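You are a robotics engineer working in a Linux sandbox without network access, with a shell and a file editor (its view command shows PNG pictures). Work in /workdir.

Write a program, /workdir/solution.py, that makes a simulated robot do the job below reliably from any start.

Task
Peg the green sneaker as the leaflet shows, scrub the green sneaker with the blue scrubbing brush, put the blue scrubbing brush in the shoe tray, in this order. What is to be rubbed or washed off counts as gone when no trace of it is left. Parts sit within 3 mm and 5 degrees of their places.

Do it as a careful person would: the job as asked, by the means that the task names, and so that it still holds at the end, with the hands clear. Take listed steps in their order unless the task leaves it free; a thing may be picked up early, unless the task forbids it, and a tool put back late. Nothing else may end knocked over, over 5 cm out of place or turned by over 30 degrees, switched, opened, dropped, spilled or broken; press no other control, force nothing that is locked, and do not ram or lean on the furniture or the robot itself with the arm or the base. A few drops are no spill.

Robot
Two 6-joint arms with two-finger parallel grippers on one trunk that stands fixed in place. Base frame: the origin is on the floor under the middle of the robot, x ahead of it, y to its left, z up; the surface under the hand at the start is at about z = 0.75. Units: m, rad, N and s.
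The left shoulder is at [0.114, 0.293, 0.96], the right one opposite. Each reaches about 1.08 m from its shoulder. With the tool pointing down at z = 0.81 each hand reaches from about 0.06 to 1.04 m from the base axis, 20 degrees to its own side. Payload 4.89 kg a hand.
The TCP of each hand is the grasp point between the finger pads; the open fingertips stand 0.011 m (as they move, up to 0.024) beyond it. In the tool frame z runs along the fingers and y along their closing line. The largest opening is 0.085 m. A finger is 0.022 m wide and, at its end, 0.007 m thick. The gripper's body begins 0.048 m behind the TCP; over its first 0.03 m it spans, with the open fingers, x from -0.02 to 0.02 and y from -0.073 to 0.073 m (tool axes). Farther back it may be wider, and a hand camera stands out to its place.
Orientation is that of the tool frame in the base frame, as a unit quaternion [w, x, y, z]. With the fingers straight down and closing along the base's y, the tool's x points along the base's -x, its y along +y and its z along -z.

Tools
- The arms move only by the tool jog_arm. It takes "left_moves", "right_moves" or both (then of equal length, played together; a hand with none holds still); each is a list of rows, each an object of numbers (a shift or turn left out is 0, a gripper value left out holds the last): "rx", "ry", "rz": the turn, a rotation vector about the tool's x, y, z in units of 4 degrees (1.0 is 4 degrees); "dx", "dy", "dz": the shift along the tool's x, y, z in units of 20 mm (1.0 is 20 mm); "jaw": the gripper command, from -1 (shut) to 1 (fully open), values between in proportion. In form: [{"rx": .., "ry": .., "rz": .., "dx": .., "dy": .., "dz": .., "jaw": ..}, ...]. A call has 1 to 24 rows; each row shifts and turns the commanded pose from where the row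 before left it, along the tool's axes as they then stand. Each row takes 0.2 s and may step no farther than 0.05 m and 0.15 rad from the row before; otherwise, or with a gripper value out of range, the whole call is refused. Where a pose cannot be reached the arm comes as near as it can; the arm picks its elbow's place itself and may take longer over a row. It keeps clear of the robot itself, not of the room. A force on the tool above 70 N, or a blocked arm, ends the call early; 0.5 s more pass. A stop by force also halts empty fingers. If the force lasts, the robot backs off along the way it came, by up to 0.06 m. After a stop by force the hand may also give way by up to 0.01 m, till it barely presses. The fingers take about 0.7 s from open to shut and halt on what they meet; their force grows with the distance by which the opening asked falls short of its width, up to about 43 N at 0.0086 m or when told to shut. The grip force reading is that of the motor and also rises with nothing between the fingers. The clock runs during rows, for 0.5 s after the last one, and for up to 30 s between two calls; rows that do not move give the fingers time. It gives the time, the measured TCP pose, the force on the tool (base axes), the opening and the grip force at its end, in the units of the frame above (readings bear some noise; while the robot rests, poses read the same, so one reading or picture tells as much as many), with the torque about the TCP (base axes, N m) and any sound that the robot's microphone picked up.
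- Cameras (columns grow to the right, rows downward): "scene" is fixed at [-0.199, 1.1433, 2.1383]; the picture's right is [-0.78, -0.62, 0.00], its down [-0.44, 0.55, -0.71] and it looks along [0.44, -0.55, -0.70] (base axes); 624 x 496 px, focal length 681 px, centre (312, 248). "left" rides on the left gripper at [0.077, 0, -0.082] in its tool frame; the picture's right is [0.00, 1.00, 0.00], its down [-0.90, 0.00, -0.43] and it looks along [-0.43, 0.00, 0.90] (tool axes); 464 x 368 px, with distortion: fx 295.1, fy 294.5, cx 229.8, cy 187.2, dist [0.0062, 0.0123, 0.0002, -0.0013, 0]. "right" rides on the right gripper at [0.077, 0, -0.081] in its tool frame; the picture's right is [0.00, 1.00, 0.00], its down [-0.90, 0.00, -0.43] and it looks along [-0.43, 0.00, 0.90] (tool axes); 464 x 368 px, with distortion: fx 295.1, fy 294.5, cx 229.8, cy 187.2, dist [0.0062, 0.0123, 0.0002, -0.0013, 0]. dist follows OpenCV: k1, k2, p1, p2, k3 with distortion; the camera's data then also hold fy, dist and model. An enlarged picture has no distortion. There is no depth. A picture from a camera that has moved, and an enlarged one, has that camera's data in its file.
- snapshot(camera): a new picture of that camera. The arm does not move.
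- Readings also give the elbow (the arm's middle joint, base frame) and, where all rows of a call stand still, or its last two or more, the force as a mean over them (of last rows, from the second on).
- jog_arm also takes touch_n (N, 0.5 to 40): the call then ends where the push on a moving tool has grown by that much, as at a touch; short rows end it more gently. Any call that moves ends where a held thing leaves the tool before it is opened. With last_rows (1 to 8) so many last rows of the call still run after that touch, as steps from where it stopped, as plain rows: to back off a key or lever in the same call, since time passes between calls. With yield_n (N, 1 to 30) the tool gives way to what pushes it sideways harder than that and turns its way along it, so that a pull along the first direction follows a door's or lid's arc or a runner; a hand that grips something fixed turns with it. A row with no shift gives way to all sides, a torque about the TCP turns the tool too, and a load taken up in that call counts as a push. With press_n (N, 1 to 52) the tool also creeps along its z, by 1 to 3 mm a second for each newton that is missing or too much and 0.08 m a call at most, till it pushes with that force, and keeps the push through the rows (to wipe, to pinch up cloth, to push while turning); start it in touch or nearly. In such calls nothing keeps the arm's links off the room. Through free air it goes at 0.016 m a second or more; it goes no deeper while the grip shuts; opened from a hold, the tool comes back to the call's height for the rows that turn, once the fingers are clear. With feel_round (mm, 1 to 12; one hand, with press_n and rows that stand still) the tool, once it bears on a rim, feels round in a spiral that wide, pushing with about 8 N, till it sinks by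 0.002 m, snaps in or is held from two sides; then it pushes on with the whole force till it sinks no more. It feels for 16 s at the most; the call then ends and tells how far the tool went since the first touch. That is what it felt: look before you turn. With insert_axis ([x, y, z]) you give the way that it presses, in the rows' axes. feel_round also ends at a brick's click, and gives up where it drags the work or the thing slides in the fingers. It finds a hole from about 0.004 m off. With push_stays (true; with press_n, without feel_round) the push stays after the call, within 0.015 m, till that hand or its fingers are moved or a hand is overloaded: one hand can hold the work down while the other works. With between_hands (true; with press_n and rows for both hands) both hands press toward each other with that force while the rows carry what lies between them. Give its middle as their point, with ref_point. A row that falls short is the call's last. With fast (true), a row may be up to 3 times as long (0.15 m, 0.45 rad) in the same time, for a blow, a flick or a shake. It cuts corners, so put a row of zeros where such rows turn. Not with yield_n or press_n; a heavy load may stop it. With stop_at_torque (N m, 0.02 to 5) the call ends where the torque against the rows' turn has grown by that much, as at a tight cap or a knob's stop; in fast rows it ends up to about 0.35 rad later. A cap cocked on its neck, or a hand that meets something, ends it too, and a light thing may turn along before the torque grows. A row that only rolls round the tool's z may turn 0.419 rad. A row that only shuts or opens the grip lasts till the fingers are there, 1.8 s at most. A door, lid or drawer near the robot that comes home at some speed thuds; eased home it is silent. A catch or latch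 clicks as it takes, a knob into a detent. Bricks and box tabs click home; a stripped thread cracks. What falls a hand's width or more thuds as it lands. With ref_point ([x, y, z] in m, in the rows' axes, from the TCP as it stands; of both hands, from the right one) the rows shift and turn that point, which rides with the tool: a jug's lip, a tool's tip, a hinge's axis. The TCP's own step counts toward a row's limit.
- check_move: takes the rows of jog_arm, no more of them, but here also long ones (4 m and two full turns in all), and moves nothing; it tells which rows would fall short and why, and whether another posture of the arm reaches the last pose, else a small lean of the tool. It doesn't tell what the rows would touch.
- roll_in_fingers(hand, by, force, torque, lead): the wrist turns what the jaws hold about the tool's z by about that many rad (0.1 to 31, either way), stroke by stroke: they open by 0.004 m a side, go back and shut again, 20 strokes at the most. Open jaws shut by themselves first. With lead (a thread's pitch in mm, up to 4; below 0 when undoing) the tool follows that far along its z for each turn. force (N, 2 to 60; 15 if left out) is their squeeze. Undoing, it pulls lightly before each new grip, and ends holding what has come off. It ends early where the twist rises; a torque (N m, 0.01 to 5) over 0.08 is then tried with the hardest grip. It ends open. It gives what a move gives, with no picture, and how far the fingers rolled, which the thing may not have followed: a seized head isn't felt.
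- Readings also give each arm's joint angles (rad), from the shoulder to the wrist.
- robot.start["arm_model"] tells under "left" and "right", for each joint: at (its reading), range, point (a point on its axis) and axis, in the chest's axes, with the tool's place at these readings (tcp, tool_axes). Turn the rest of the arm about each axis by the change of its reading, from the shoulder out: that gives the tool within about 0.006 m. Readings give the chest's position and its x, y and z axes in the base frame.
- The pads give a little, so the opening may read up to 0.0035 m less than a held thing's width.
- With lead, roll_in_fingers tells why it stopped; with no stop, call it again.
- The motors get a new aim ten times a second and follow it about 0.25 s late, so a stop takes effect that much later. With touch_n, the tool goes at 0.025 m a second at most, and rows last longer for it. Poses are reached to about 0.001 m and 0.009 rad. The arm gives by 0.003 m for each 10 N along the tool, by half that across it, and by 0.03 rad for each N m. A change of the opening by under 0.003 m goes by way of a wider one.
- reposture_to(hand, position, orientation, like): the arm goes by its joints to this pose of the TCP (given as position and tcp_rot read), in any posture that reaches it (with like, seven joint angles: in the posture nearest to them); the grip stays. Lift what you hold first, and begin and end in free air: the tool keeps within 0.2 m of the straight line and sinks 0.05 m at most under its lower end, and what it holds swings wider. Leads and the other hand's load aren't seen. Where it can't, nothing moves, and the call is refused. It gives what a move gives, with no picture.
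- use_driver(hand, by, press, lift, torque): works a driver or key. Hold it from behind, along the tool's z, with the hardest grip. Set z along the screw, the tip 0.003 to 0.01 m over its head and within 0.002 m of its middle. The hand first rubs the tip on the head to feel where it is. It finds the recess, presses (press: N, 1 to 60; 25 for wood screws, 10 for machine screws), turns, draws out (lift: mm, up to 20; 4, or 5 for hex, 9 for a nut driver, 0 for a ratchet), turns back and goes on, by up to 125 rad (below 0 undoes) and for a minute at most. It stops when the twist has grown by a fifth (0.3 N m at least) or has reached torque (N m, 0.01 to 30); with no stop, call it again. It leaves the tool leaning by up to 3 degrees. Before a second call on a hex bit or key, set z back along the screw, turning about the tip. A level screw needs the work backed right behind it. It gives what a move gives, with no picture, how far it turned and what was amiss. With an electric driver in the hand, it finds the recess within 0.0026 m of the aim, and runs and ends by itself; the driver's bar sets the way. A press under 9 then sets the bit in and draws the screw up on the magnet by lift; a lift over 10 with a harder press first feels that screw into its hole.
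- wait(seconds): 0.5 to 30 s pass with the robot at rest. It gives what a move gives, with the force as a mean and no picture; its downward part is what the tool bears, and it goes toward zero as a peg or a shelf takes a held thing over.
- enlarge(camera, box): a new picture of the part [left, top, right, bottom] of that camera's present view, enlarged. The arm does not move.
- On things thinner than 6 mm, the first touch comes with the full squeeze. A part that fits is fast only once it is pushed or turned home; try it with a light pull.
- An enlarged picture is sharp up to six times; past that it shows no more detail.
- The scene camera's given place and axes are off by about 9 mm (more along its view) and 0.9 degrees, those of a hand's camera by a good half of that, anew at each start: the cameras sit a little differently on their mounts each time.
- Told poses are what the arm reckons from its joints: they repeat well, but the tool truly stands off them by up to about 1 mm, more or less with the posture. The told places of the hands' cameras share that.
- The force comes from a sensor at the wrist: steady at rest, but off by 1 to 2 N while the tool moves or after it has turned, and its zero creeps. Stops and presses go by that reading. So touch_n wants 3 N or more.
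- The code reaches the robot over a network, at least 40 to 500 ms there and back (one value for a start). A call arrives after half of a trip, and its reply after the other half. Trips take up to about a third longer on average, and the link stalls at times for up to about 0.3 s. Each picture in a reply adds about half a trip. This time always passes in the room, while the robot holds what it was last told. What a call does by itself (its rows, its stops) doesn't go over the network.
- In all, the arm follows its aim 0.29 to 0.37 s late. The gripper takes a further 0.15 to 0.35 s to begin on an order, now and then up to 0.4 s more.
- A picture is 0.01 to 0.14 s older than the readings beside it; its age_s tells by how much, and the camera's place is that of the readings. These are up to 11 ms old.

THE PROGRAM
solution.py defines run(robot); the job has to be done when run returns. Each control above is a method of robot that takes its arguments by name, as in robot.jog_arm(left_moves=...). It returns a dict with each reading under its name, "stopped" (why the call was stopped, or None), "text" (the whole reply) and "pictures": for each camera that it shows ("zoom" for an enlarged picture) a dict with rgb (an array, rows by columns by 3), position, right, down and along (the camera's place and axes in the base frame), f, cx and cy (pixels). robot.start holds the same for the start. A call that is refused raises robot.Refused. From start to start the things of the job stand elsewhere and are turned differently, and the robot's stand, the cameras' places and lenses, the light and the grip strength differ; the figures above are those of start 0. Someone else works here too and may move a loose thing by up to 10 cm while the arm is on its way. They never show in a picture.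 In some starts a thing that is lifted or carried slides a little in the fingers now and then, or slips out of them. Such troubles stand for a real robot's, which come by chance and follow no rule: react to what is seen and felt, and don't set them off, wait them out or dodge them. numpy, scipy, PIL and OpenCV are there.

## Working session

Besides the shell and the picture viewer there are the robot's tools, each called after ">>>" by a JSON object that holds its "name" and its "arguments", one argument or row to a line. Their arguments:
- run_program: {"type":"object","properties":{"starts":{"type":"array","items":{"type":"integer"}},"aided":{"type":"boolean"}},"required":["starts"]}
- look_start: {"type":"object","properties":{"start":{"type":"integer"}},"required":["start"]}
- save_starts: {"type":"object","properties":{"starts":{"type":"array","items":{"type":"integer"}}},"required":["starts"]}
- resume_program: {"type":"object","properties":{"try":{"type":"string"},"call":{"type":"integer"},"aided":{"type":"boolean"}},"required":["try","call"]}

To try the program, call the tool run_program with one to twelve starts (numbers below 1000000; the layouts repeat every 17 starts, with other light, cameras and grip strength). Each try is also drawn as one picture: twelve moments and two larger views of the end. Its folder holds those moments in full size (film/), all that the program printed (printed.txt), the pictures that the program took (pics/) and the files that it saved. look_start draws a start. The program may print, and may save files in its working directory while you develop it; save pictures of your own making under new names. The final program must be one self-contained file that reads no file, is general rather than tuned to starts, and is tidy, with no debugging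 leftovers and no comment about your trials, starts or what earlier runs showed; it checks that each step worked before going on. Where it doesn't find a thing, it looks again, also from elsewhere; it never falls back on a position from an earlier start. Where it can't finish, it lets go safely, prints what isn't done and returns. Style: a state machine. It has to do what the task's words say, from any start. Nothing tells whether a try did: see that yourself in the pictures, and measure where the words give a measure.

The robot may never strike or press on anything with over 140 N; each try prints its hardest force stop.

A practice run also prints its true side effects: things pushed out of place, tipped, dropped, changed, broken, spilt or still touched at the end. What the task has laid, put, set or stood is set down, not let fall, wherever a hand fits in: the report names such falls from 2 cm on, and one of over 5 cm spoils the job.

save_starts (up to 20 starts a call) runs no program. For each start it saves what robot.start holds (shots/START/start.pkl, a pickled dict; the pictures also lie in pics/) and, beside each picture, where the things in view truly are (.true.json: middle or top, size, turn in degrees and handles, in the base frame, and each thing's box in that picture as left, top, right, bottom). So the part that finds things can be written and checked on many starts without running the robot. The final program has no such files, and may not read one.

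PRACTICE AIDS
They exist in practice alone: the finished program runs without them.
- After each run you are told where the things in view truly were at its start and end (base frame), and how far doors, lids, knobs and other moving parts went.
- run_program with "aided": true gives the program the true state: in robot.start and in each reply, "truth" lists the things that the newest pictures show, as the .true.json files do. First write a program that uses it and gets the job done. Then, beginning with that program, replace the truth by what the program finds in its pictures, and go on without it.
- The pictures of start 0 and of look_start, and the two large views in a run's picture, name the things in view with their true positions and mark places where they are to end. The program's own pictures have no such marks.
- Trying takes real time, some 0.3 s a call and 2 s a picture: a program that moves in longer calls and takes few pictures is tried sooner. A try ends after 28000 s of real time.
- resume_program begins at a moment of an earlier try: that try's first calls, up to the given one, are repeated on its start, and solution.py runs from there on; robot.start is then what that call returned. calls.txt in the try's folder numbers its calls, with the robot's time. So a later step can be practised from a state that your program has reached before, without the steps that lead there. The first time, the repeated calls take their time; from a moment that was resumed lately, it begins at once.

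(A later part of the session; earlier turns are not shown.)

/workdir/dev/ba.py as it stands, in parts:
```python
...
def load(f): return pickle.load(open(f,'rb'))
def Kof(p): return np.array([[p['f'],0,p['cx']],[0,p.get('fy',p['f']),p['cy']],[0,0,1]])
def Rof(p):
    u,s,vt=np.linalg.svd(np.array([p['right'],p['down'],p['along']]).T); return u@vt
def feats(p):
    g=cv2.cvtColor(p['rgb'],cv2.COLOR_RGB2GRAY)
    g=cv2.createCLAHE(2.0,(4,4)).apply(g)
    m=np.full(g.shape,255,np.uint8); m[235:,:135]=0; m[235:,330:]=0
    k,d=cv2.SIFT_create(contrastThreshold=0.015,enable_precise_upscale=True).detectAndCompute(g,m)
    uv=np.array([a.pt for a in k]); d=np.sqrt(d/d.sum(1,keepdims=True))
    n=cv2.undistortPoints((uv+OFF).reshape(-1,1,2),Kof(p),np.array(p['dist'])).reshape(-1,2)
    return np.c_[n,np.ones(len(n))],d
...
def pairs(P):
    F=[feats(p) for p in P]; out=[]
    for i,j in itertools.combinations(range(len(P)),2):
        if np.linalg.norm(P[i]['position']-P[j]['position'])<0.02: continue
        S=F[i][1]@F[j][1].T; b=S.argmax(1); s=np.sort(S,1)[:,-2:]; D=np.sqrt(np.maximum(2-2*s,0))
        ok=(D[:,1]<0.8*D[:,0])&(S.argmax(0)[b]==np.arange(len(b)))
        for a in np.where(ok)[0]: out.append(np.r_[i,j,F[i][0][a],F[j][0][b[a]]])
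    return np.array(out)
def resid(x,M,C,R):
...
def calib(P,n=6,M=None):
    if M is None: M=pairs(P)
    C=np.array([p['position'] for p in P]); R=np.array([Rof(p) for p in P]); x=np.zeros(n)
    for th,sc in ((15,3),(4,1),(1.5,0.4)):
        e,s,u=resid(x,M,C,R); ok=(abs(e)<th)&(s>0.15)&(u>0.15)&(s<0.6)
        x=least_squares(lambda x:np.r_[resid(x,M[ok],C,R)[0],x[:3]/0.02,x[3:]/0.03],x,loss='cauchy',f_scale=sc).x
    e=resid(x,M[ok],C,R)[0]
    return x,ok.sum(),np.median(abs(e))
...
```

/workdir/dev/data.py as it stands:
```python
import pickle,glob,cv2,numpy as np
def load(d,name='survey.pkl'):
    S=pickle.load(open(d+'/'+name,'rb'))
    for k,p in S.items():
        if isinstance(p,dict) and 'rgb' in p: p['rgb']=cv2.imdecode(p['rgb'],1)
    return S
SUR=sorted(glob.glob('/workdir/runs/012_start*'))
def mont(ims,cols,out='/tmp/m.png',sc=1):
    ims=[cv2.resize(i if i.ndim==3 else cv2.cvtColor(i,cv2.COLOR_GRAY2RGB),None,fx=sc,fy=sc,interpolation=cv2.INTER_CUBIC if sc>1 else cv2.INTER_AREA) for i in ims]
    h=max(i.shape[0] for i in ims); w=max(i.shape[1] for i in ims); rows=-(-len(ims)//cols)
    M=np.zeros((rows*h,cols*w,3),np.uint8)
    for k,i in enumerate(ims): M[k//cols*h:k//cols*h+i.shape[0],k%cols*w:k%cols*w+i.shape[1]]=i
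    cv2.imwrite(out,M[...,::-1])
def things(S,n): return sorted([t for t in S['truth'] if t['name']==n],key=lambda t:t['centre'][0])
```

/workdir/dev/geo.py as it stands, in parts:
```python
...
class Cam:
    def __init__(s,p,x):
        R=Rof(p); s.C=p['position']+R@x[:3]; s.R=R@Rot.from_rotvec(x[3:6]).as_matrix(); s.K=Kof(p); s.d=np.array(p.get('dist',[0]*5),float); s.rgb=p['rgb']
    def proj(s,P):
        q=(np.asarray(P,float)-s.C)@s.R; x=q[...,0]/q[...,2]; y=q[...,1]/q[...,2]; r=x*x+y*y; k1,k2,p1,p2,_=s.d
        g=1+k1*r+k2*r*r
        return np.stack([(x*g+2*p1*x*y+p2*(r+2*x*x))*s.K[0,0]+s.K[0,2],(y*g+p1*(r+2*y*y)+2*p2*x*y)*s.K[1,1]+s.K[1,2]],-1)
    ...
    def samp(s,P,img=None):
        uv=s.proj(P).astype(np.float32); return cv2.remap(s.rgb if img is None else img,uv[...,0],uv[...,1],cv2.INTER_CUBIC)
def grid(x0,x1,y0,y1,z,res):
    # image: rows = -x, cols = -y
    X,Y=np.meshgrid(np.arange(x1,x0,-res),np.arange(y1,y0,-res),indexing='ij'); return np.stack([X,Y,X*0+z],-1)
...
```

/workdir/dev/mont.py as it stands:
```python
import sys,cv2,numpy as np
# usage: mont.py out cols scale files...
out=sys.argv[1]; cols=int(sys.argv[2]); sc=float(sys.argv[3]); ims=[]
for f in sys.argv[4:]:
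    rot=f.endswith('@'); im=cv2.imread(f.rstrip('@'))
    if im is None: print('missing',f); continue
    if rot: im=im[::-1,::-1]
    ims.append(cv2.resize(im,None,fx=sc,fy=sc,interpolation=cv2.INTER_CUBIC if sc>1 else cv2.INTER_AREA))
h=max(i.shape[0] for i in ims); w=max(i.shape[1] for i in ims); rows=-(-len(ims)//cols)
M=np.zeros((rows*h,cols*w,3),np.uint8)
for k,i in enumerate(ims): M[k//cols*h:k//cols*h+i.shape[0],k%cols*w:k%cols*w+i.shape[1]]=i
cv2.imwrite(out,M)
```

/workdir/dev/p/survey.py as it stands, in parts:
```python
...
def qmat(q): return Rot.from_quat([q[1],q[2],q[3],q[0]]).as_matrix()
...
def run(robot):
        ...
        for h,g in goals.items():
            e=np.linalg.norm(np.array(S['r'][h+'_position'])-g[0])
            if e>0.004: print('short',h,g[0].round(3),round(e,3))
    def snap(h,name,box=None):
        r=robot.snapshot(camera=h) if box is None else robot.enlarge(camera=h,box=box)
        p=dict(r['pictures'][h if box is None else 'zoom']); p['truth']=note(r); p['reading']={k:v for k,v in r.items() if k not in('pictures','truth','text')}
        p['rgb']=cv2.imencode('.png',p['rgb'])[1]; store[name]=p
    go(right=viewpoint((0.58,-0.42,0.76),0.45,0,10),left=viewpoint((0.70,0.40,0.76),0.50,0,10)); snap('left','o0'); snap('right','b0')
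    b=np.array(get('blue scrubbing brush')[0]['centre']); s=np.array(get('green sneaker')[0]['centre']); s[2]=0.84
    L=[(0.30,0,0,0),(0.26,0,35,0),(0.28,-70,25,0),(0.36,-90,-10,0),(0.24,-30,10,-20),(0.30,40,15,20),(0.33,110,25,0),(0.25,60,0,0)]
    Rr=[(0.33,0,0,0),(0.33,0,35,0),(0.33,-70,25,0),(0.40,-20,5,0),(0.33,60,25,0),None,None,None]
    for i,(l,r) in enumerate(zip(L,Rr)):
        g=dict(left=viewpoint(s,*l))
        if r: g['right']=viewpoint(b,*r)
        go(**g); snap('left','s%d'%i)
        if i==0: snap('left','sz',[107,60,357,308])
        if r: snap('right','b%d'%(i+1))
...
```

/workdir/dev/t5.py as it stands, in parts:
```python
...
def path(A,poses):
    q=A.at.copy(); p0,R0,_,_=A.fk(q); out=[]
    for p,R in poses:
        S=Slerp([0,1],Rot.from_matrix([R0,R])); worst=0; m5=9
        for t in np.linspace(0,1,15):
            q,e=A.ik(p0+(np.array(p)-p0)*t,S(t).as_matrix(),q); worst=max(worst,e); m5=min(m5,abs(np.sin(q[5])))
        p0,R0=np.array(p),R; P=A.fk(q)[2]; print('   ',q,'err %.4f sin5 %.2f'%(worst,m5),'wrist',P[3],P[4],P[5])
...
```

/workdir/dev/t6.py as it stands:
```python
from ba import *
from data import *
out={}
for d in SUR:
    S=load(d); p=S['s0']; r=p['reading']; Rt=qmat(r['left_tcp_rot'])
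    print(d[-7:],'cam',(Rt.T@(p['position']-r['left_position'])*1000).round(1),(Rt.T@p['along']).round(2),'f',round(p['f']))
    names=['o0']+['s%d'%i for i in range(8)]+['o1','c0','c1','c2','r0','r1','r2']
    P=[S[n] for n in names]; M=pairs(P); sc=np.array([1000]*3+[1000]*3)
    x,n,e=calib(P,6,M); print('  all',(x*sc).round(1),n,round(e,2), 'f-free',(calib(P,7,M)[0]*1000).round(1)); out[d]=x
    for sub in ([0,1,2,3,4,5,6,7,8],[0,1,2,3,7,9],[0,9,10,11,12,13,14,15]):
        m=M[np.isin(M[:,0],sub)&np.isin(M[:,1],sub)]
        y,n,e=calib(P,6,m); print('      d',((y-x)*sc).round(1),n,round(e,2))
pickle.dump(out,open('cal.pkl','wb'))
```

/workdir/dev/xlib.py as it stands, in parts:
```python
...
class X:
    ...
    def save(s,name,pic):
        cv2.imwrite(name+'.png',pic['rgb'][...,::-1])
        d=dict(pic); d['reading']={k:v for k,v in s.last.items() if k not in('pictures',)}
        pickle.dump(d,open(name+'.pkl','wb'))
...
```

```bash
cd /workdir/dev; python3 - <<'E'
s=open('t6.py').read().split('\n')
s=[l for l in s if 'print(d[-7:]' not in l]
s='\n'.join(s).replace("; r=p['reading']; Rt=qmat(r['left_tcp_rot'])","; print(d[-7:],'f',round(p['f']),p['dist'])")
open('t6.py','w').write(s)
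E
time python3 t6.py; python3 - <<'E'
import sys; sys.path.insert(0,'/workdir/dev')
from ba import *
for i in range(17):
    s=pickle.load(open(f'/workdir/shots/{i}/start.pkl','rb')); o=[]
    for h in ('left','right'):
        p=s['pictures'][h]; Rt=qmat(s[h+'_tcp_rot']); o+=[(Rt.T@(p['position']-s[h+'_position'])*1000).round(0),(Rt.T@p['along']).round(2),(Rt.T@p['right']).round(2),round(p['f'])]
    print(i,*o)
E
```

```text
start18 f 295 [ 0.0062  0.0123  0.0002 -0.0013  0.    ]
  all [ 3.4 -0.   7.4 -4.1  3.7  1.9] 3694 0.28 f-free [ 3.5 -0.   8.4 -4.2  3.5  1.8  5.1]
      d [ 0.3 -0.1 -2.1 -0.2 -0.8  1.1] 3321 0.26
      d [ 0.4 -0.1 -0.6  0.7 -0.6  1.4] 741 0.2
      d [-0.8  1.2  1.1  2.7  2.   2.5] 345 0.27
start19 f 295 [ 0.0062  0.0123  0.0002 -0.0013  0.    ]
  all [-3.1 -3.2  7.1  2.2 -7.2 -4.4] 4082 0.17 f-free [-3.1 -3.2  6.3  2.2 -7.2 -4.5 -2.7]
      d [-0.1  0.3 -0.5  0.9  0.3 -2. ] 3337 0.16
      d [ 0.1 -0.4  0.3 -0.9 -0.7  0.3] 847 0.14
      d [ 0.3 -0.6  0.3 -1.8 -0.3 -0.2] 372 0.2
start20 f 295 [ 0.0062  0.0123  0.0002 -0.0013  0.    ]
  all [-0.5  4.7  6.1 -6.  -1.7  2.4] 3154 0.23 f-free [-0.6  4.5  4.7 -6.4 -1.4  2.6 -6.4]
      d [ 0.1  0.1 -1.1  0.4 -0.3 -2.3] 2880 0.22
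      d [-0.4  0.9 -1.6  2.4  1.1 -0.7] 591 0.18
      d [ 0.5  1.7 -1.1  2.1 -1.5  1.1] 239 0.2
start21 f 295 [ 0.0062  0.0123  0.0002 -0.0013  0.    ]
  all [-5.3 -1.8 -4.  -5.4  0.7  9.2] 3283 0.19 f-free [-5.3 -1.8 -4.9 -5.2  0.8  9.1 -3. ]
      d [-0.1  0.1  0.3  0.2  0.4 -1.8] 2534 0.19
      d [ 0.1 -0.4 -0.6 -1.5 -0.2 -0.2] 731 0.17
      d [ 0.2  1.1 -1.1  2.1 -0.9 -0.1] 487 0.17
start22 f 295 [ 0.0062  0.0123  0.0002 -0.0013  0.    ]
  all [-3.4  0.5 -0.9 -1.4 -1.9 -3.3] 3442 0.21 f-free [-3.4  0.4 -0.5 -1.5 -1.9 -3.2  1.5]
      d [ 0.1  0.1  0.1  0.5 -0.1 -0.2] 2752 0.21
      d [-0.3  0.  -0.4  0.   0.7  0.4] 817 0.17
      d [ 0.3 -0.5  0.5 -1.8 -0.8 -0.3] 368 0.21
start23 f 295 [ 0.0062  0.0123  0.0002 -0.0013  0.    ]
  all [ 1.3 -3.6  3.3  6.8 -2.  10.5] 3920 0.18 f-free [ 1.3 -3.6  2.6  6.8 -1.9 10.5 -2.3]
      d [-0.2  0.2 -0.6  0.8  0.6 -3.3] 3218 0.19
      d [ 0.4 -0.2 -0.3 -1.1 -0.8 -0.2] 850 0.14
      d [ 0.2 -0.2  0.4  0.3 -1.2 -0.1] 325 0.18
start24 f 295 [ 0.0062  0.0123  0.0002 -0.0013  0.    ]
  all [ -5.2  -0.6   6.2  -4.5  -0.3 -10.2] 4313 0.17 f-free [ -5.2  -0.7   5.4  -4.5  -0.2 -10.3  -3. ]
      d [-0.1  0.1  0.4  0.2  0.2 -0.1] 3560 0.17
      d [ 0.2 -0.7  0.2 -2.1 -0.3 -0.6] 894 0.15
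      d [ 0.6  0.3 -0.8 -0.2 -2.1 -0.6] 438 0.19
start26 f 295 [ 0.0062  0.0123  0.0002 -0.0013  0.    ]
  all [-0.7  4.2  7.1  4.2  3.4  2.7] 4336 0.18 f-free [-0.7  4.2  7.   4.2  3.5  2.7 -0.4]
      d [ 0.   0.1 -0.   0.5 -0.1  0.7] 3789 0.18
      d [0.  0.5 1.2 1.9 0.6 0.3] 811 0.17
      d [ 0.3 -0.4  0.4 -1.1 -0.7 -0.2] 484 0.22
start28 f 295 [ 0.0062  0.0123  0.0002 -0.0013  0.    ]
  all [ 1.4  3.4  0.3 -1.3  5.  -0.7] 4153 0.19 f-free [ 1.4  3.4 -0.5 -1.3  5.1 -0.8 -3.1]
      d [ 0.1  0.   0.5  0.1 -0.4  3.3] 3636 0.18
      d [-0.1 -0.4  1.4 -0.4  0.4  0.7] 827 0.18
      d [ 0.3  0.1 -0.3  0.7 -1.2 -1.3] 390 0.21
start29 f 295 [ 0.0062  0.0123  0.0002 -0.0013  0.    ]
  all [ 1.4  0.9  0.3 -7.1  4.6  2.1] 4456 0.14 f-free [ 1.4  0.9  0.3 -7.1  4.6  2.1  0. ]
      d [ 0.1  0.1 -0.3  0.5 -0.5  2.1] 3918 0.13
      d [ 0.4  0.3 -0.2  0.7 -1.2  2. ] 850 0.14
      d [ 0.1 -0.5  0.6 -1.2 -0.  -0. ] 433 0.18
start32 f 295 [ 0.0062  0.0123  0.0002 -0.0013  0.    ]
  all [ 1.8 -5.8 -7.5 -0.5  3.7 -1.2] 3513 0.18 f-free [ 1.8 -5.8 -8.8 -0.8  4.  -1.3 -5. ]
      d [-0.2 -0.1  0.5 -0.4  0.5 -1.6] 3161 0.18
      d [ 0.2  0.2  0.6  0.5 -0.4  0.6] 609 0.16
      d [ 0.4  0.   0.1 -0.1 -1.4  0.1] 284 0.19
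start33 f 295 [ 0.0062  0.0123  0.0002 -0.0013  0.    ]
  all [ 0.6 -1.1 -4.2 -4.3 -5.  -0.2] 3274 0.18 f-free [ 0.6 -1.2 -5.  -4.5 -4.9 -0.2 -3.3]
      d [-0.2 -0.1  0.  -0.5  0.6 -2.8] 2905 0.17
      d [ 0.2  0.1  0.5 -0.1 -0.5 -0.8] 588 0.19
      d [ 0.4 -0.1  0.4  0.2 -1.2 -0.2] 306 0.2
0 [ 77.  -0. -83.] [-0.43 -0.    0.9 ] [0. 1. 0.] 295 [ 77.  -0. -81.] [-0.43 -0.    0.9 ] [0. 1. 0.] 295
1 [ 77.   0. -82.] [-0.43  0.    0.9 ] [-0.  1. -0.] 295 [ 77.   0. -82.] [-0.43  0.    0.9 ] [-0.  1. -0.] 295
2 [ 77.   1. -82.] [-0.43 -0.    0.9 ] [-0.  1.  0.] 295 [ 77.  -0. -82.] [-0.43  0.    0.9 ] [ 0.  1. -0.] 295
3 [ 77.  -0. -82.] [-0.43  0.    0.9 ] [ 0.  1. -0.] 295 [ 76.   0. -82.] [-0.43 -0.    0.9 ] [-0.  1.  0.] 295
4 [ 77.  -0. -82.] [-0.43 -0.    0.9 ] [-0.  1. -0.] 295 [ 77.  -0. -82.] [-0.43  0.    0.9 ] [-0.  1. -0.] 295
5 [ 77.   0. -82.] [-0.43  0.    0.9 ] [ 0.  1. -0.] 295 [ 77.  -0. -82.] [-0.43  0.    0.9 ] [ 0.  1. -0.] 295
6 [ 77.   0. -83.] [-0.43  0.    0.9 ] [ 0.  1. -0.] 295 [ 78.   0. -82.] [-0.43  0.    0.9 ] [ 0.  1. -0.] 295
7 [ 77.  -0. -83.] [-0.43 -0.    0.9 ] [0. 1. 0.] 295 [ 76.   0. -82.] [-0.43 -0.    0.9 ] [-0.  1.  0.] 295
8 [ 77.   0. -82.] [-0.43 -0.    0.9 ] [-0.  1.  0.] 295 [ 77.  -1. -82.] [-0.43  0.    0.9 ] [ 0.  1. -0.] 295
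9 [ 77.   0. -82.] [-0.43 -0.    0.9 ] [-0.  1.  0.] 295 [ 77.   0. -82.] [-0.43 -0.    0.9 ] [-0.  1.  0.] 295
10 [ 77.   0. -82.] [-0.43 -0.    0.9 ] [-0.  1.  0.] 295 [ 78.  -0. -82.] [-0.43 -0.    0.9 ] [0. 1. 0.] 295
11 [ 77.   0. -82.] [-0.43  0.    0.9 ] [-0.  1. -0.] 295 [ 76.   0. -82.] [-0.43  0.    0.9 ] [-0.  1. -0.] 295
12 [ 77.  -0. -82.] [-0.43  0.    0.9 ] [-0.  1. -0.] 295 [ 77.  -0. -82.] [-0.43  0.    0.9 ] [-0.  1. -0.] 295
13 [ 77.   1. -82.] [-0.43  0.    0.9 ] [ 0.  1. -0.] 295 [ 77.   0. -82.] [-0.43  0.    0.9 ] [ 0.  1. -0.] 295
14 [ 77.  -0. -83.] [-0.43 -0.    0.9 ] [0. 1. 0.] 295 [ 77.  -0. -82.] [-0.43 -0.    0.9 ] [0. 1. 0.] 295
15 [ 77.   0. -83.] [-0.43  0.    0.9 ] [ 0.  1. -0.] 295 [ 77.  -0. -82.] [-0.43  0.    0.9 ] [ 0.  1. -0.] 295
16 [ 77.  -0. -82.] [-0.43 -0.    0.9 ] [0. 1. 0.] 295 [ 77.  -0. -82.] [-0.43 -0.    0.9 ] [-0.  1.  0.] 295
real	0m21.234s
user	0m35.996s
sys	0m1.728s
```

```bash
cd /workdir/dev; cat > t7.py <<'E'
from ba import *
from data import *
import ba
# pixel convention check: s0 vs zoom
for d in SUR[:4]:
    S=load(d); a,z=S['s0'],S['sz']; z=dict(z); z['dist']=[0]*5
    Fa,Fz=feats(a),feats(z); Sg=Fa[1]@Fz[1].T; b=Sg.argmax(1); e=(Fz[0][b]-Fa[0])[:,:2]*295; ok=(abs(e)<1.5).all(1)
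    print(z['f'],z['cx'],z['cy'],ok.sum(),np.median(e[ok],0), np.polyfit(Fa[0][ok,0],e[ok,0],1),np.polyfit(Fa[0][ok,1],e[ok,1],1))
E
python3 t7.py
```

```text
444.6 228.4 191.6 307 [ 0.1635 -0.1195] [0.0158 0.1761] [-0.0328 -0.162 ]
444.6 228.4 191.6 320 [0.0927 0.2184] [-0.1416  0.0714] [0.2674 0.2274]
444.6 228.4 191.6 285 [-0.1615  0.2559] [ 0.3389 -0.1364] [0.7345 0.3318]
444.6 228.4 191.6 218 [0.2441 0.6033] [-0.5357  0.2574] [0.0199 0.5463]
```

```bash
cd /workdir/dev; sed -i 's/^OFF=0.0/OFF=0.5/' ba.py; python3 - <<'E'
import re
s=open('geo.py').read()
s=s.replace("s.K=Kof(p);","s.K=Kof(p)-np.array([[0,0,.5],[0,0,.5],[0,0,0]]);")
open('geo.py','w').write(s)
E
cat > t8.py <<'E'
from geo import *
from data import *
import ba
out={}
for d in SUR:
    S=load(d)
    names=['o0']+['s%d'%i for i in range(8)]+['o1','c0','c1','c2','r0','r1','r2']
    P=[S[n] for n in names]; M=pairs(P)
    # cap per pair
    key=M[:,0]*100+M[:,1]; rng=np.random.default_rng(0); keep=np.concatenate([rng.permutation(np.where(key==k)[0])[:60] for k in np.unique(key)])
    x,n,e=calib(P,6,M[keep])
    PR=[S['b%d'%i] for i in range(6)]; xr,nr,er=calib(PR)
    C=np.array([p['position'] for p in P]); R=np.array([Rof(p) for p in P]); e,s,u=resid(x,M,C,R)
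    C2=C+R@x[:3]; R2=R@Rot.from_rotvec(x[3:]).as_matrix(); i=M[:,0].astype(int); j=M[:,1].astype(int)
    a=np.einsum('nij,nj->ni',R2[i],M[:,2:5]); a/=np.linalg.norm(a,axis=1)[:,None]; b=np.einsum('nij,nj->ni',R2[j],M[:,5:8]); b/=np.linalg.norm(b,axis=1)[:,None]
    X=(C2[i]+a*s[:,None]+C2[j]+b*u[:,None])/2; ok=(abs(e)<0.6)&(s>0.1)&(s<0.7)&((a*b).sum(1)<np.cos(0.25))
    out[d]=dict(x=x,xr=xr,X=X[ok]); print(d[-7:],(x*1000).round(1),(xr*1000).round(1),nr,round(er,2),ok.sum())
pickle.dump(out,open('cal.pkl','wb'))
E
python3 t8.py; cat > t9.py <<'E'
from geo import *
from data import *
import matplotlib; matplotlib.use('Agg'); import matplotlib.pyplot as plt
cal=pickle.load(open('cal.pkl','rb')); A=[]
for d in SUR:
    S=load(d); t=things(S,'green sneaker')[0]; X=cal[d]['X']-[*t['centre'][:2],0]; X=X@Rot.from_euler('z',t['yaw'],degrees=True).as_matrix()
    X=X[(abs(X[:,0])<0.16)&(abs(X[:,1])<0.09)&(X[:,2]>0.79)&(X[:,2]<0.88)]; A.append(X)
    m=(abs(X[:,0]+0.015)<0.03)&(abs(X[:,1]+0.028)<0.012); c=np.linalg.lstsq(np.c_[np.ones(m.sum()),X[m,0]+0.015,X[m,1]+0.028],X[m,2],rcond=None)[0]; print(d[-2:],m.sum(),c)
A=np.concatenate(A)*1000; np.save('cloud.npy',A)
f,ax=plt.subplots(3,1,figsize=(18,16)); ax[0].scatter(A[:,0],A[:,1],c=A[:,2],s=3,cmap='jet'); ax[0].set_aspect(1)
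for k,(lo,hi) in enumerate([(-56,-15),(5,55)]):
    m=(A[:,1]>lo)&(A[:,1]<hi); ax[k+1].scatter(A[m,0],A[m,2],c=A[m,1],s=3,cmap='jet'); ax[k+1].set_aspect(1); ax[k+1].grid(); ax[k+1].set_xlim(-160,160)
plt.tight_layout(); plt.savefig('/tmp/m.png',dpi=90)
E
python3 t9.py
```

```text
start18 [ 3.6  0.1  7.8 -1.9  1.6  3.1] [ -1.5  -3.6 -13.1  -3.9  -5.3  -4.5] 710 0.23 1672
start19 [-3.1 -3.3  7.1  3.5 -8.9 -4.4] [-3.9  5.3 16.9 -5.7 -3.8 -1.8] 415 0.22 2436
start20 [-0.6  4.9  5.9 -3.5 -3.   3.5] [ 3.2 -0.4 -0.4 11.4  6.4  3.7] 402 0.25 1678
start21 [-5.4 -2.  -4.2 -4.1 -0.5  9.1] [ 2.5 -1.5 -0.7  9.3 -6.1 -2.9] 499 0.2 1559
start22 [-3.6  0.4 -1.1 -0.1 -2.9 -3.4] [  2.9  -3.9  14.2   7.9 -10.1  -2.7] 612 0.2 1779
start23 [ 1.4 -3.7  3.2  8.1 -3.7 10.6] [  1.3   2.   -1.3  -7.8 -12.8  -0. ] 746 0.2 2229
start24 [ -5.2  -0.8   5.9  -3.3  -1.9 -10.4] [ 0.8  5.8  7.9 -2.1 -2.4 -0.4] 476 0.2 2393
start26 [-0.6  4.1  7.   5.4  1.6  2.4] [ 0.8  2.1  1.2  6.3 11.2  5.3] 463 0.18 2094
start28 [ 1.6  3.4  0.3  0.4  3.1 -1.1] [ 3.7 -2.1 -0.3  4.3  1.4  2.8] 724 0.15 2043
start29 [ 1.4  0.8  0.3 -5.8  3.2  1.7] [ -0.6   7.3   4.    3.9 -15.7   5. ] 432 0.22 2245
start32 [ 1.9 -5.6 -7.6  1.5  1.9 -1.1] [-1.7  0.4  8.3 -0.3 -2.4  1.2] 471 0.2 1978
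start33 [ 0.6 -1.1 -4.1 -2.7 -6.6  0.1] [ 1.4  0.  13.6  6.8 -8.2  1.9] 726 0.17 1630Traceback (most recent call last):
  File "/workdir/dev/t9.py", line 3, in <module>
    import matplotlib; matplotlib.use('Agg'); import matplotlib.pyplot as plt
    ^^^^^^^^^^^^^^^^^
ModuleNotFoundError: No module named 'matplotlib'
```

View /tmp/m.png

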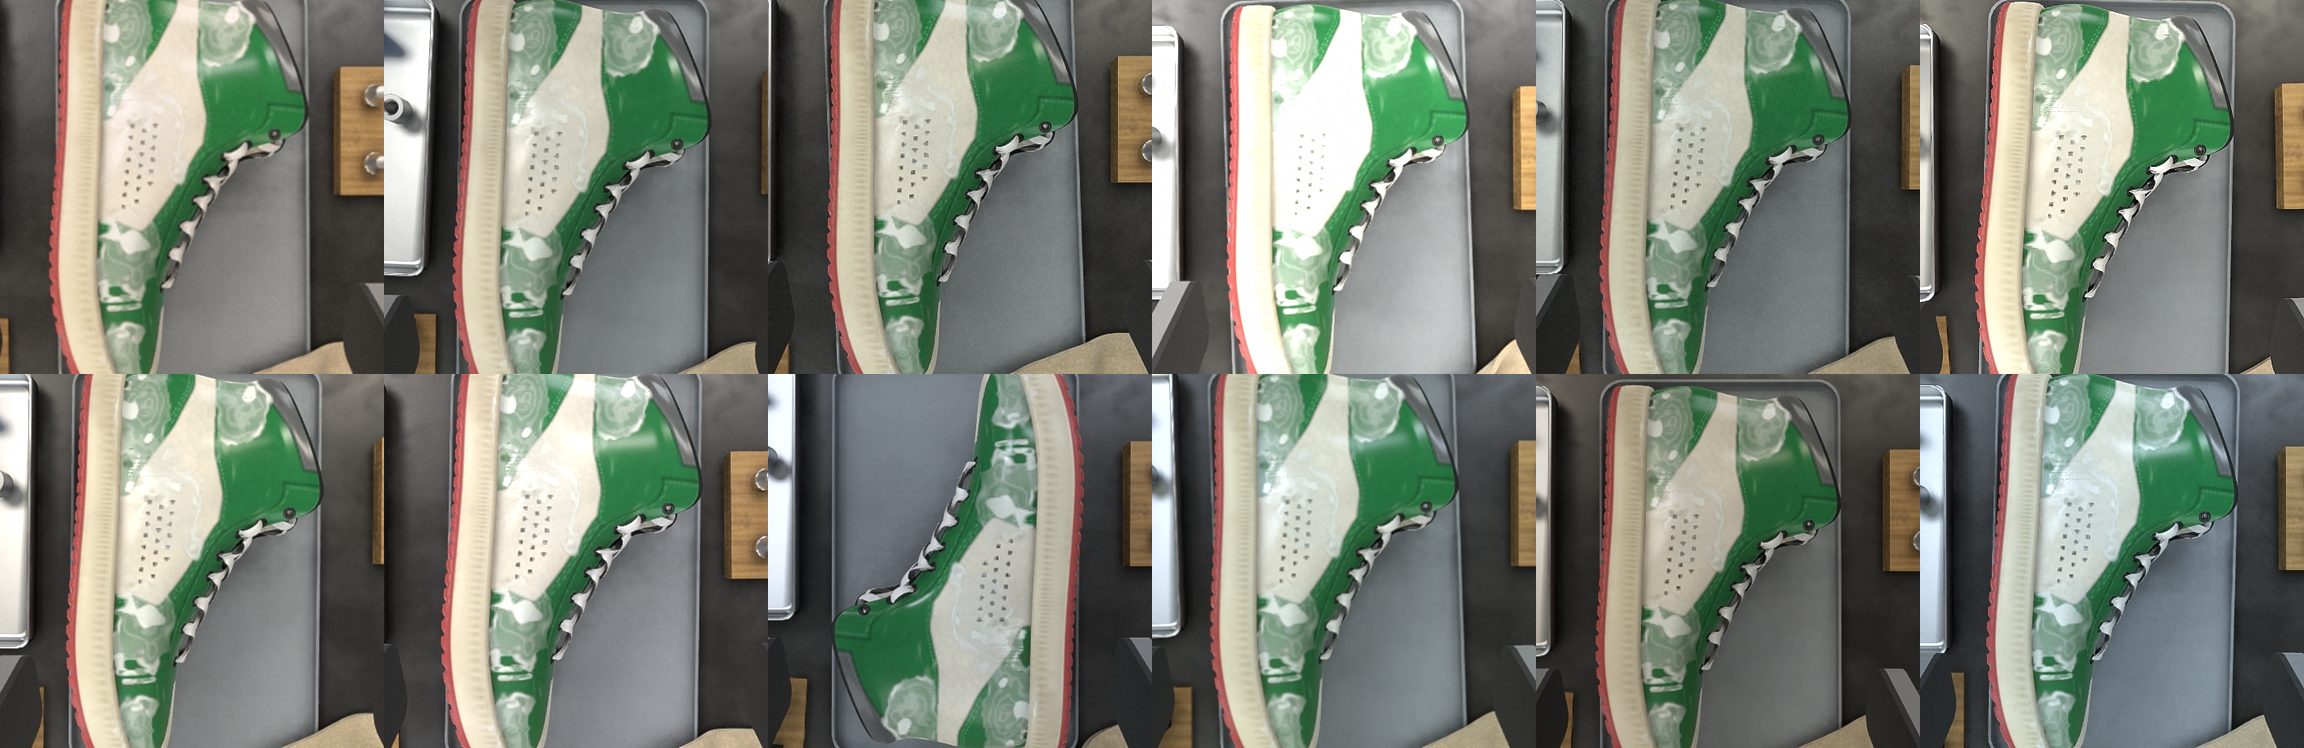

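```bash
cd /workdir/dev; cat >> data.py <<'E'
def scatter(x,y,c,xr,yr,s=5,step=10):
    im=np.full((int((yr[1]-yr[0])*s),int((xr[1]-xr[0])*s),3),255,np.uint8)
    for g in range(int(np.ceil(xr[0]/step))*step,int(xr[1]),step):
        u=int((g-xr[0])*s); im[:,u]=215
        if g%(2*step)==0: cv2.putText(im,str(g),(u+2,12),0,0.4,(0,0,0))
    for g in range(int(np.ceil(yr[0]/step))*step,int(yr[1]),step):
        v=min(int((yr[1]-g)*s),len(im)-1); im[v]=215; cv2.putText(im,str(g),(2,v-2),0,0.4,(0,0,0))
    col=cv2.applyColorMap((255*(c-c.min())/(np.ptp(c)+1e-9)).astype(np.uint8)[:,None],cv2.COLORMAP_JET)[:,0,::-1]
    for a,b,k in zip(x,y,col): cv2.circle(im,(int((a-xr[0])*s),int((yr[1]-b)*s)),1,tuple(map(int,k)),-1)
    return im
E
cat > t9.py <<'E'
from geo import *
from data import *
cal=pickle.load(open('cal.pkl','rb')); A=[]
for d in SUR:
    S=load(d); t=things(S,'green sneaker')[0]; X=cal[d]['X']-[*t['centre'][:2],0]; X=X@Rot.from_euler('z',t['yaw'],degrees=True).as_matrix()
    X=X[(abs(X[:,0])<0.16)&(abs(X[:,1])<0.09)&(X[:,2]>0.79)&(X[:,2]<0.88)]; A.append(X)
    m=(abs(X[:,0]+0.015)<0.03)&(abs(X[:,1]+0.028)<0.012); c=np.linalg.lstsq(np.c_[np.ones(m.sum()),X[m,0]+0.015,X[m,1]+0.028],X[m,2],rcond=None)[0]; print(d[-2:],m.sum(),c)
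A=np.concatenate(A)*1000; np.save('cloud.npy',A)
ims=[scatter(*A.T,(-160,160),(-85,85))]
for lo,hi in [(-56,-15),(5,55)]:
    m=(A[:,1]>lo)&(A[:,1]<hi); ims.append(scatter(A[m,0],A[m,2],A[m,1],(-160,160),(795,875)))
cv2.imwrite('/tmp/m.png',np.vstack(ims)[...,::-1])
E
python3 t9.py
```

```text
18 228 [ 0.8471  0.1805 -0.0414]
19 214 [0.8461 0.1603 0.0425]
20 179 [ 0.8471  0.1999 -0.0088]
21 3 [ 0.8363 -0.6226 -0.9394]
22 127 [0.847  0.1853 0.0162]
23 161 [ 0.8478  0.187  -0.0619]
24 256 [0.847  0.1893 0.1075]
26 201 [ 0.8475  0.1744 -0.0528]
28 289 [ 0.8467  0.1826 -0.0129]
29 261 [ 0.8465  0.1687 -0.0705]
32 261 [0.8465 0.1733 0.034 ]
33 147 [ 0.8468  0.1949 -0.0167]
```

View /tmp/m.png

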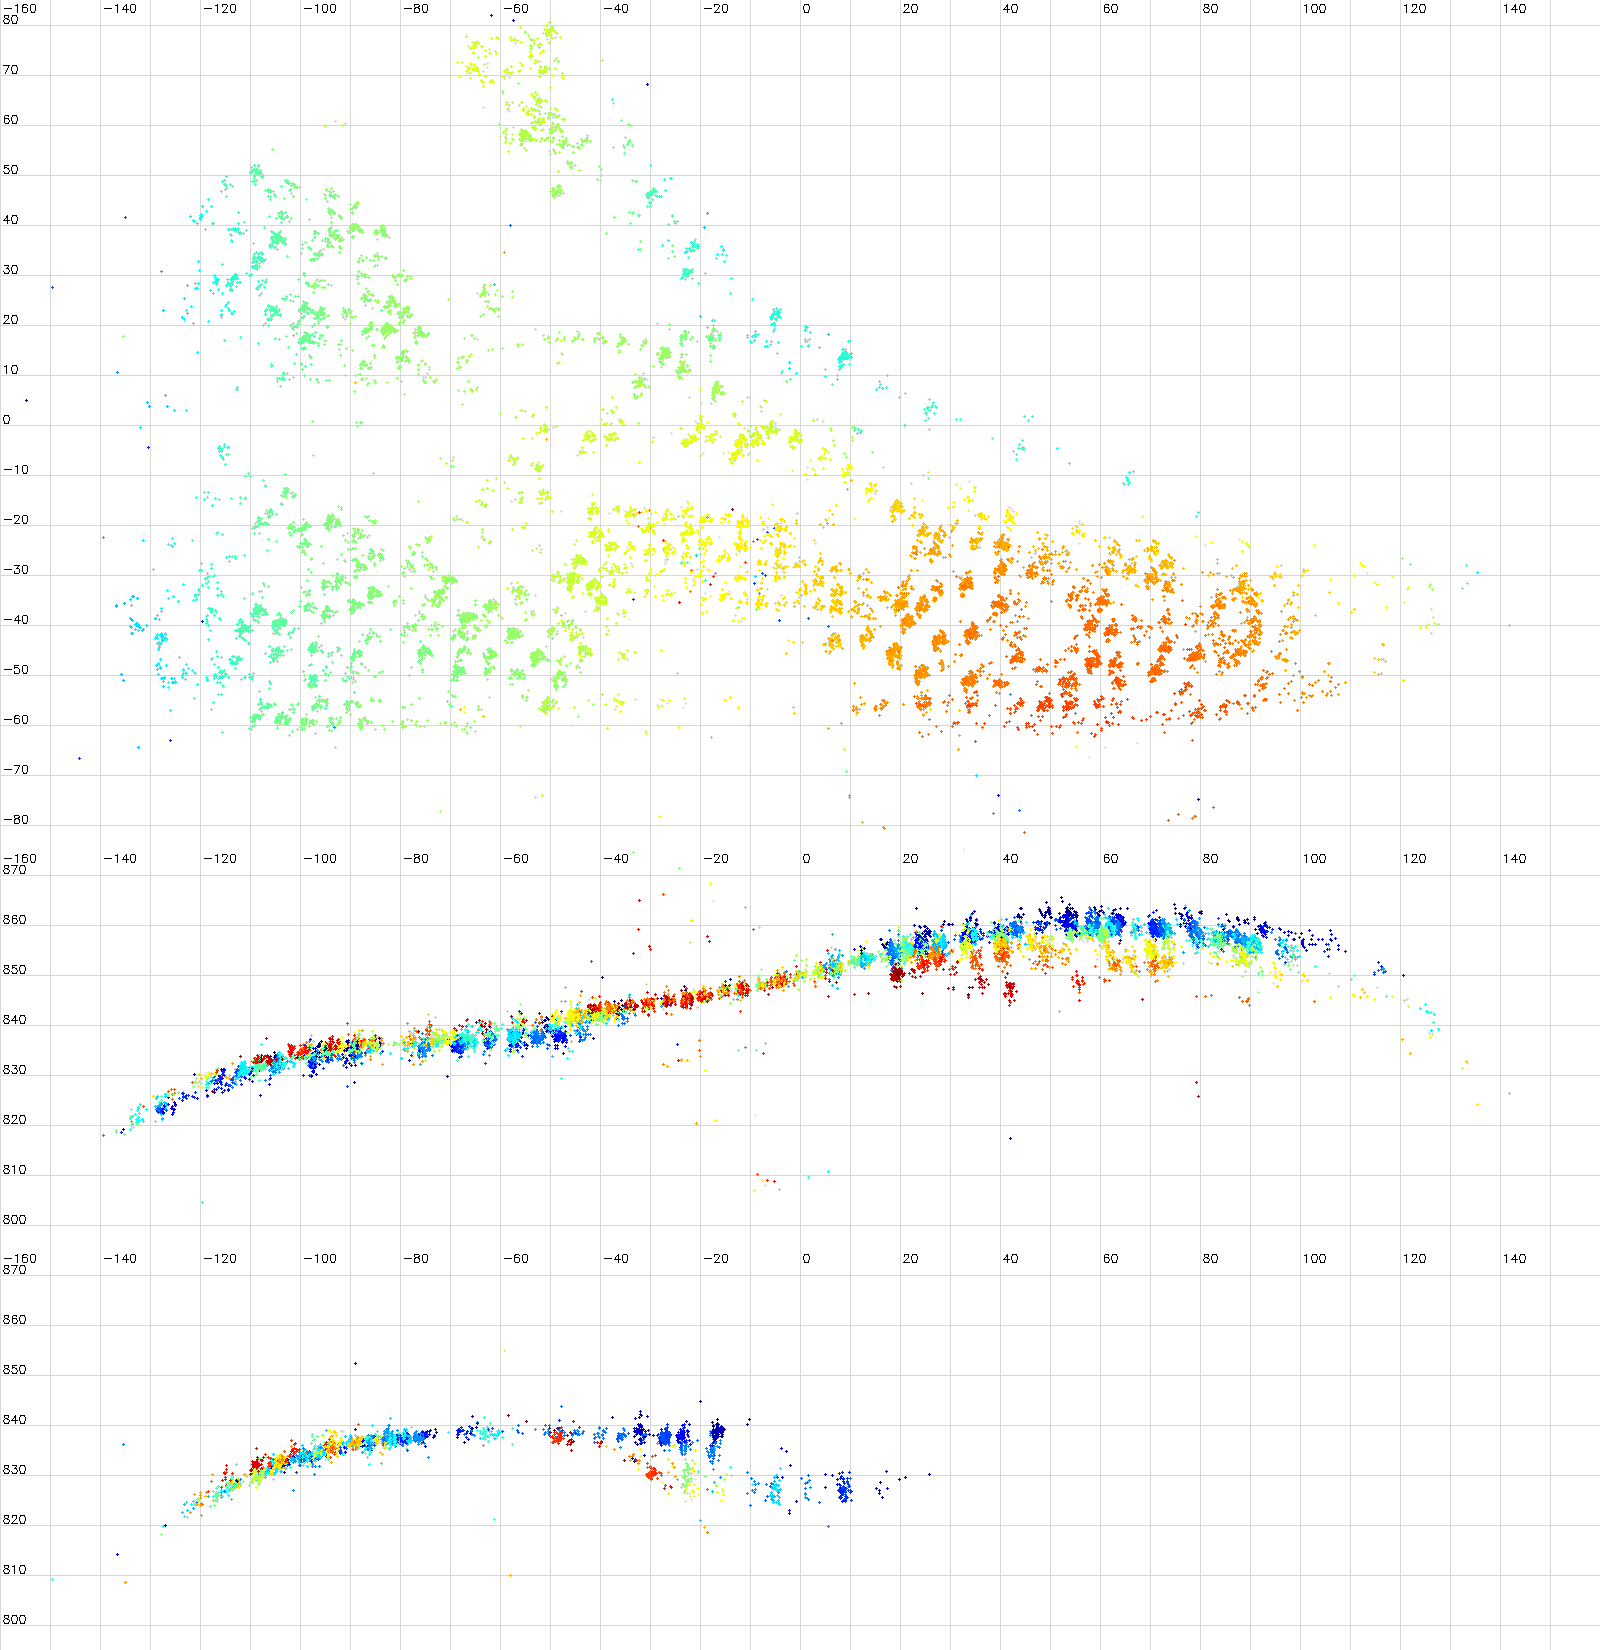

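```bash
cd /workdir/dev; cat > t10.py <<'E'
from geo import *
from data import *
from scipy.interpolate import RBFInterpolator
from scipy import ndimage as ndi
cal=pickle.load(open('cal.pkl','rb')); A=np.load('cloud.npy')
X,Y=np.meshgrid(np.arange(-155,155.),np.arange(90,-90.,-1))
# seed surface: binned medians
key=np.round(A[:,:2]/6).astype(int); pts=[]
for k in np.unique(key,axis=0):
    m=(key==k).all(1)
    if m.sum()>=3 and np.std(A[m,2])<4: pts.append(np.median(A[m],0))
pts=np.array(pts+[[-143,y,808] for y in (-70,-50,-30)]+[[-135,y,809] for y in (10,30,45)]+[[141,y,818] for y in (-55,-40)]+[[x,-75,z] for x,z in((-120,829),(-80,838),(-40,840),(0,850),(50,863),(90,860))])
Z=RBFInterpolator(pts[:,:2],pts[:,2],smoothing=30)(np.c_[X.ravel(),Y.ravel()]).reshape(X.shape).clip(790,870)
sets=[]
for d in SUR:
    if d.endswith('21'): continue
    S=load(d); t=things(S,'green sneaker')[0]; R=Rot.from_euler('z',t['yaw'],degrees=True).as_matrix(); o=np.array([*t['centre'][:2],0]); cs=[]
    for n in ['s%d'%i for i in range(8)]+['sz']:
        c=Cam(S[n],cal[d]['x']); c.C=(c.C-o)@R; c.R=R.T@c.R; c.f=c.rgb.astype(np.float32); cs.append(c)
    sets.append(cs)
def normals(Z):
    gy,gx=np.gradient(ndi.gaussian_filter(Z,3)); N=np.stack([-gx,gy,np.ones_like(Z)],-1); return N/np.linalg.norm(N,axis=-1)[...,None]
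def weight(c,P,N):
    v=c.C-P; v/=np.linalg.norm(v,axis=-1)[...,None]; uv=c.proj(P); h,w=c.rgb.shape[:2]
    ok=(uv[...,0]>2)&(uv[...,0]<w-3)&(uv[...,1]>2)&(uv[...,1]<h-3)
    if c.d.any(): ok&=~((uv[...,1]>215)&((uv[...,0]<150)|(uv[...,0]>315)))
    return (np.clip((v*N).sum(-1)-0.35,0,1)*ok).astype(np.float32)
for rng,st in ((10,1.5),(4,0.8)):
    ds=np.arange(-rng,rng+.1,st); cost=np.zeros((len(ds),)+X.shape,np.float32); N=normals(Z)
    for cs in sets:
        W=[weight(c,np.stack([X,Y,Z],-1)/1000,N) for c in cs]; sw=sum(W)+1e-4
        for k,dz in enumerate(ds):
            P=np.stack([X,Y,Z+dz],-1)/1000; I=[]
            for c in cs:
                im=c.samp(P,c.f); I.append(im-cv2.GaussianBlur(im,(0,0),3))
            m=sum(w[...,None]*i for w,i in zip(W,I))/sw[...,None]
            cost[k]+=sum(w*np.sqrt(((i-m)**2).sum(-1)+4) for w,i in zip(W,I))/sw
    cost=ndi.gaussian_filter(cost,(0.5,2,2)); k=cost.argmin(0).clip(1,len(ds)-2); g=lambda o:np.take_along_axis(cost,(k+o)[None],0)[0]
    cur=g(1)+g(-1)-2*g(0); dz=ds[k]+st*np.clip((g(-1)-g(1))/2/np.maximum(cur,1e-6),-1,1); w=np.clip(cur,1e-3,None)
    Zr=Z+dz; Z=Z+ndi.gaussian_filter(dz*w,2.5)/ndi.gaussian_filter(w,2.5)
X2,Y2=np.meshgrid(np.arange(-155,155.,.25),np.arange(90,-90.,-.25)); Z2=ndi.map_coordinates(Z,[90-Y2,X2+155],order=1,mode='nearest'); P=np.stack([X2,Y2,Z2],-1)/1000
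N=cv2.resize(normals(Z),X2.shape[::-1]); T=0; sw=1e-6
for cs in sets:
    for c in (cs[0],cs[7],cs[8],cs[1],cs[4]):
        w=weight(c,P,N)**2*(4 if c is cs[8] else 1); T=T+w[...,None]*c.samp(P,c.f); sw=sw+w
T=(T/sw[...,None]).clip(0,255).astype(np.uint8)
np.savez('shoe2.npz',Z=Z,T=T,Zr=Zr)
E
time python3 t10.py; cat > t11.py <<'E'
from data import *
d=np.load('shoe2.npz'); Z,T=d['Z'],d['T']; T=cv2.resize(T,None,fx=1.5,fy=1.5); s=6
Z2=cv2.resize(Z,T.shape[1::-1],interpolation=cv2.INTER_CUBIC)
q=np.floor(Z2/5); e=(q!=np.roll(q,1,0))|(q!=np.roll(q,1,1)); T[e]=(255,0,255)
for x in range(-150,155,10):
    for y in range(-80,90,10):
        u,v=(x+155)*s,(90-y)*s; cv2.circle(T,(u,v),2,(0,0,255),-1); cv2.putText(T,'%d'%round(Z[90-y,x+155]-754),(u+3,v-3),0,0.42,(0,0,0))
    cv2.putText(T,str(x),((x+155)*s-12,14),0,0.5,(255,255,0))
for y in range(-80,90,10): cv2.putText(T,str(y),(0,(90-y)*s+4),0,0.5,(255,255,0))
cv2.imwrite('/tmp/m.png',T[...,::-1])
E
python3 t11.py
```

```text
real	0m19.004s
user	0m18.462s
sys	0m1.129s
```

View /tmp/m.png

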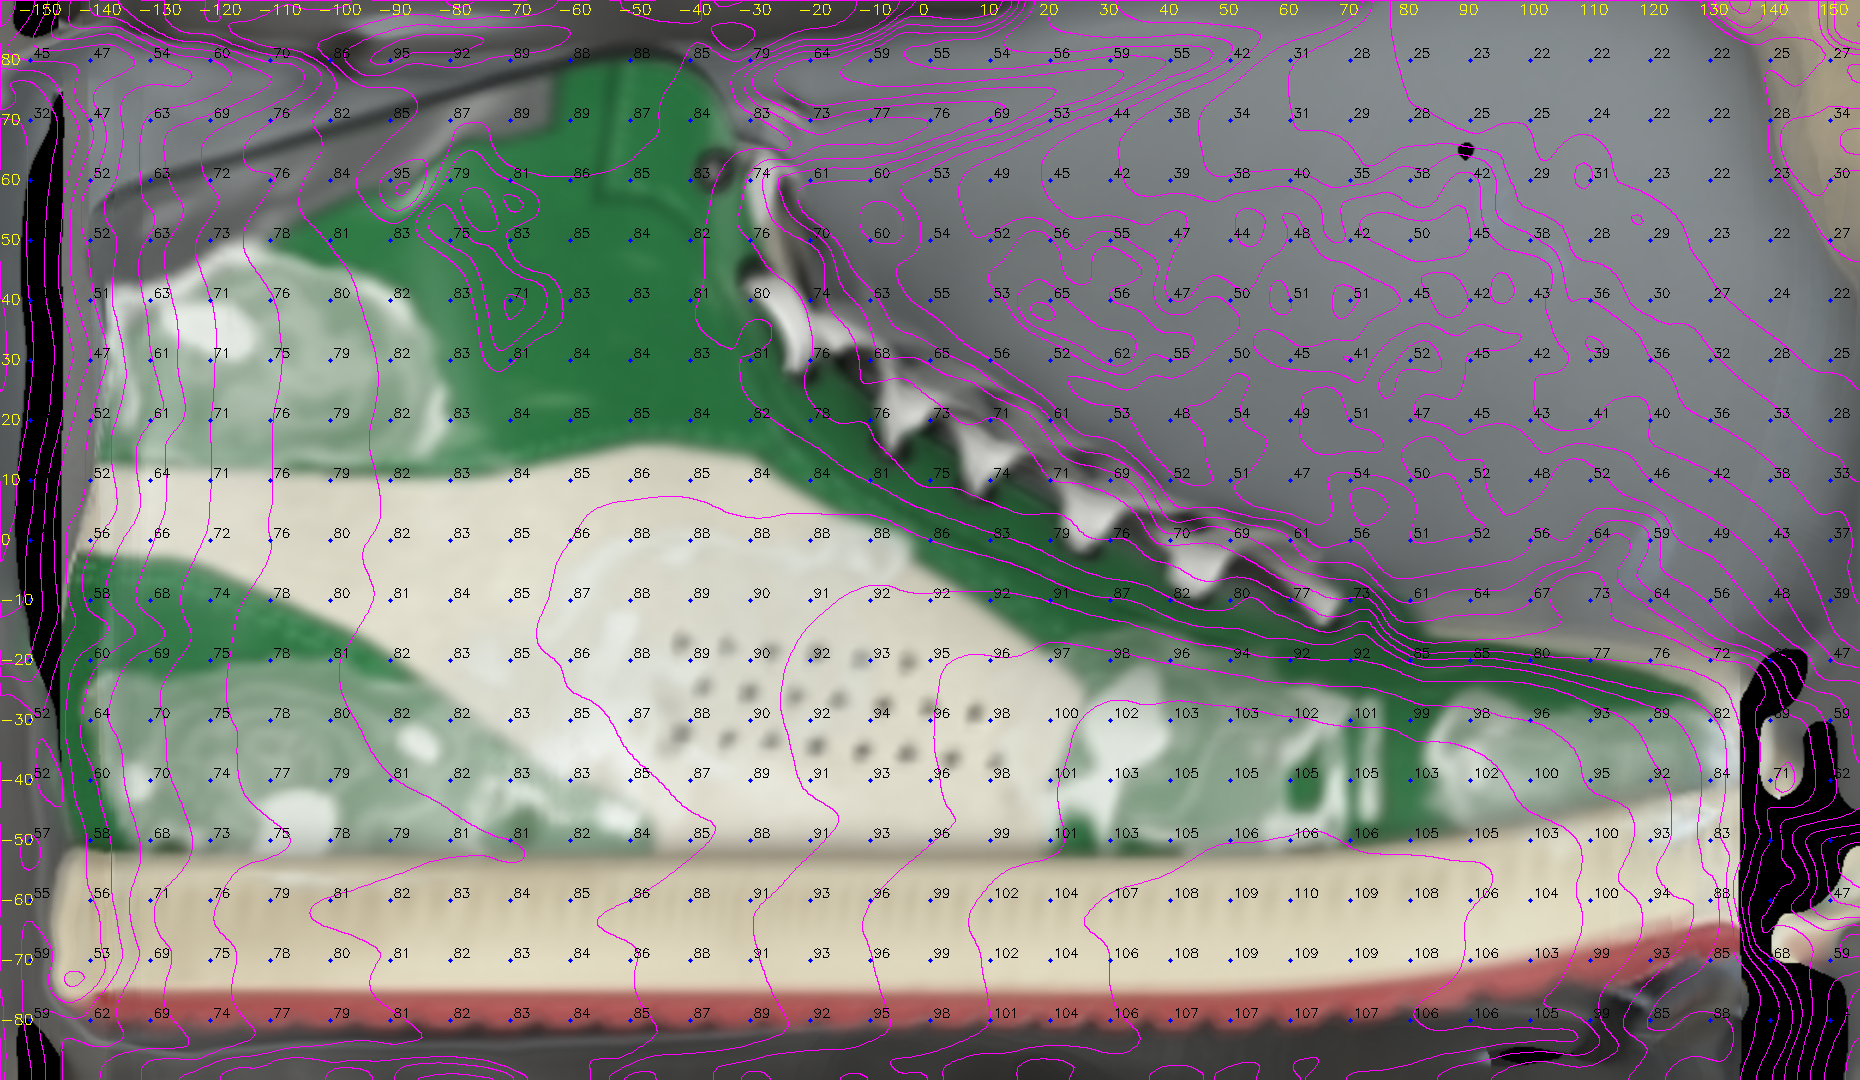

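```bash
cd /workdir/dev; cat > t12.py <<'E'
from geo import *
from data import *
cal=pickle.load(open('cal.pkl','rb')); ims=[]
for d in (SUR[2],SUR[3]):
  S=load(d); t=things(S,'blue scrubbing brush')[0]; R=Rot.from_euler('z',t['yaw'],degrees=True).as_matrix(); o=np.array([*t['centre'][:2],0])
  for n,z in (('b1',0.778),('b1',0.757)):
    c=Cam(S[n],cal[d]['xr']); X,Y=np.meshgrid(np.arange(-130,130,.25),np.arange(35,-35,-.25)); im=c.samp(np.stack([X/1000,Y/1000,X*0+z],-1)@R.T+o)
    for x in range(-120,130,20):
        cv2.putText(im,str(x),((x+130)*4-10,12),0,0.4,(255,255,0))
        for y in (-20,0,20): cv2.circle(im,((x+130)*4,(35-y)*4),1,(255,0,0),-1)
    ims.append(im)
mont(ims,2,'/tmp/m.png')
E
python3 t12.py; cd ..; python3 dev/mont.py /tmp/m2.png 4 1 runs/004_start0/brush.png runs/004_start0/brush2.png runs/010_start0/q[2-7].png
```

```text
(no output)
```

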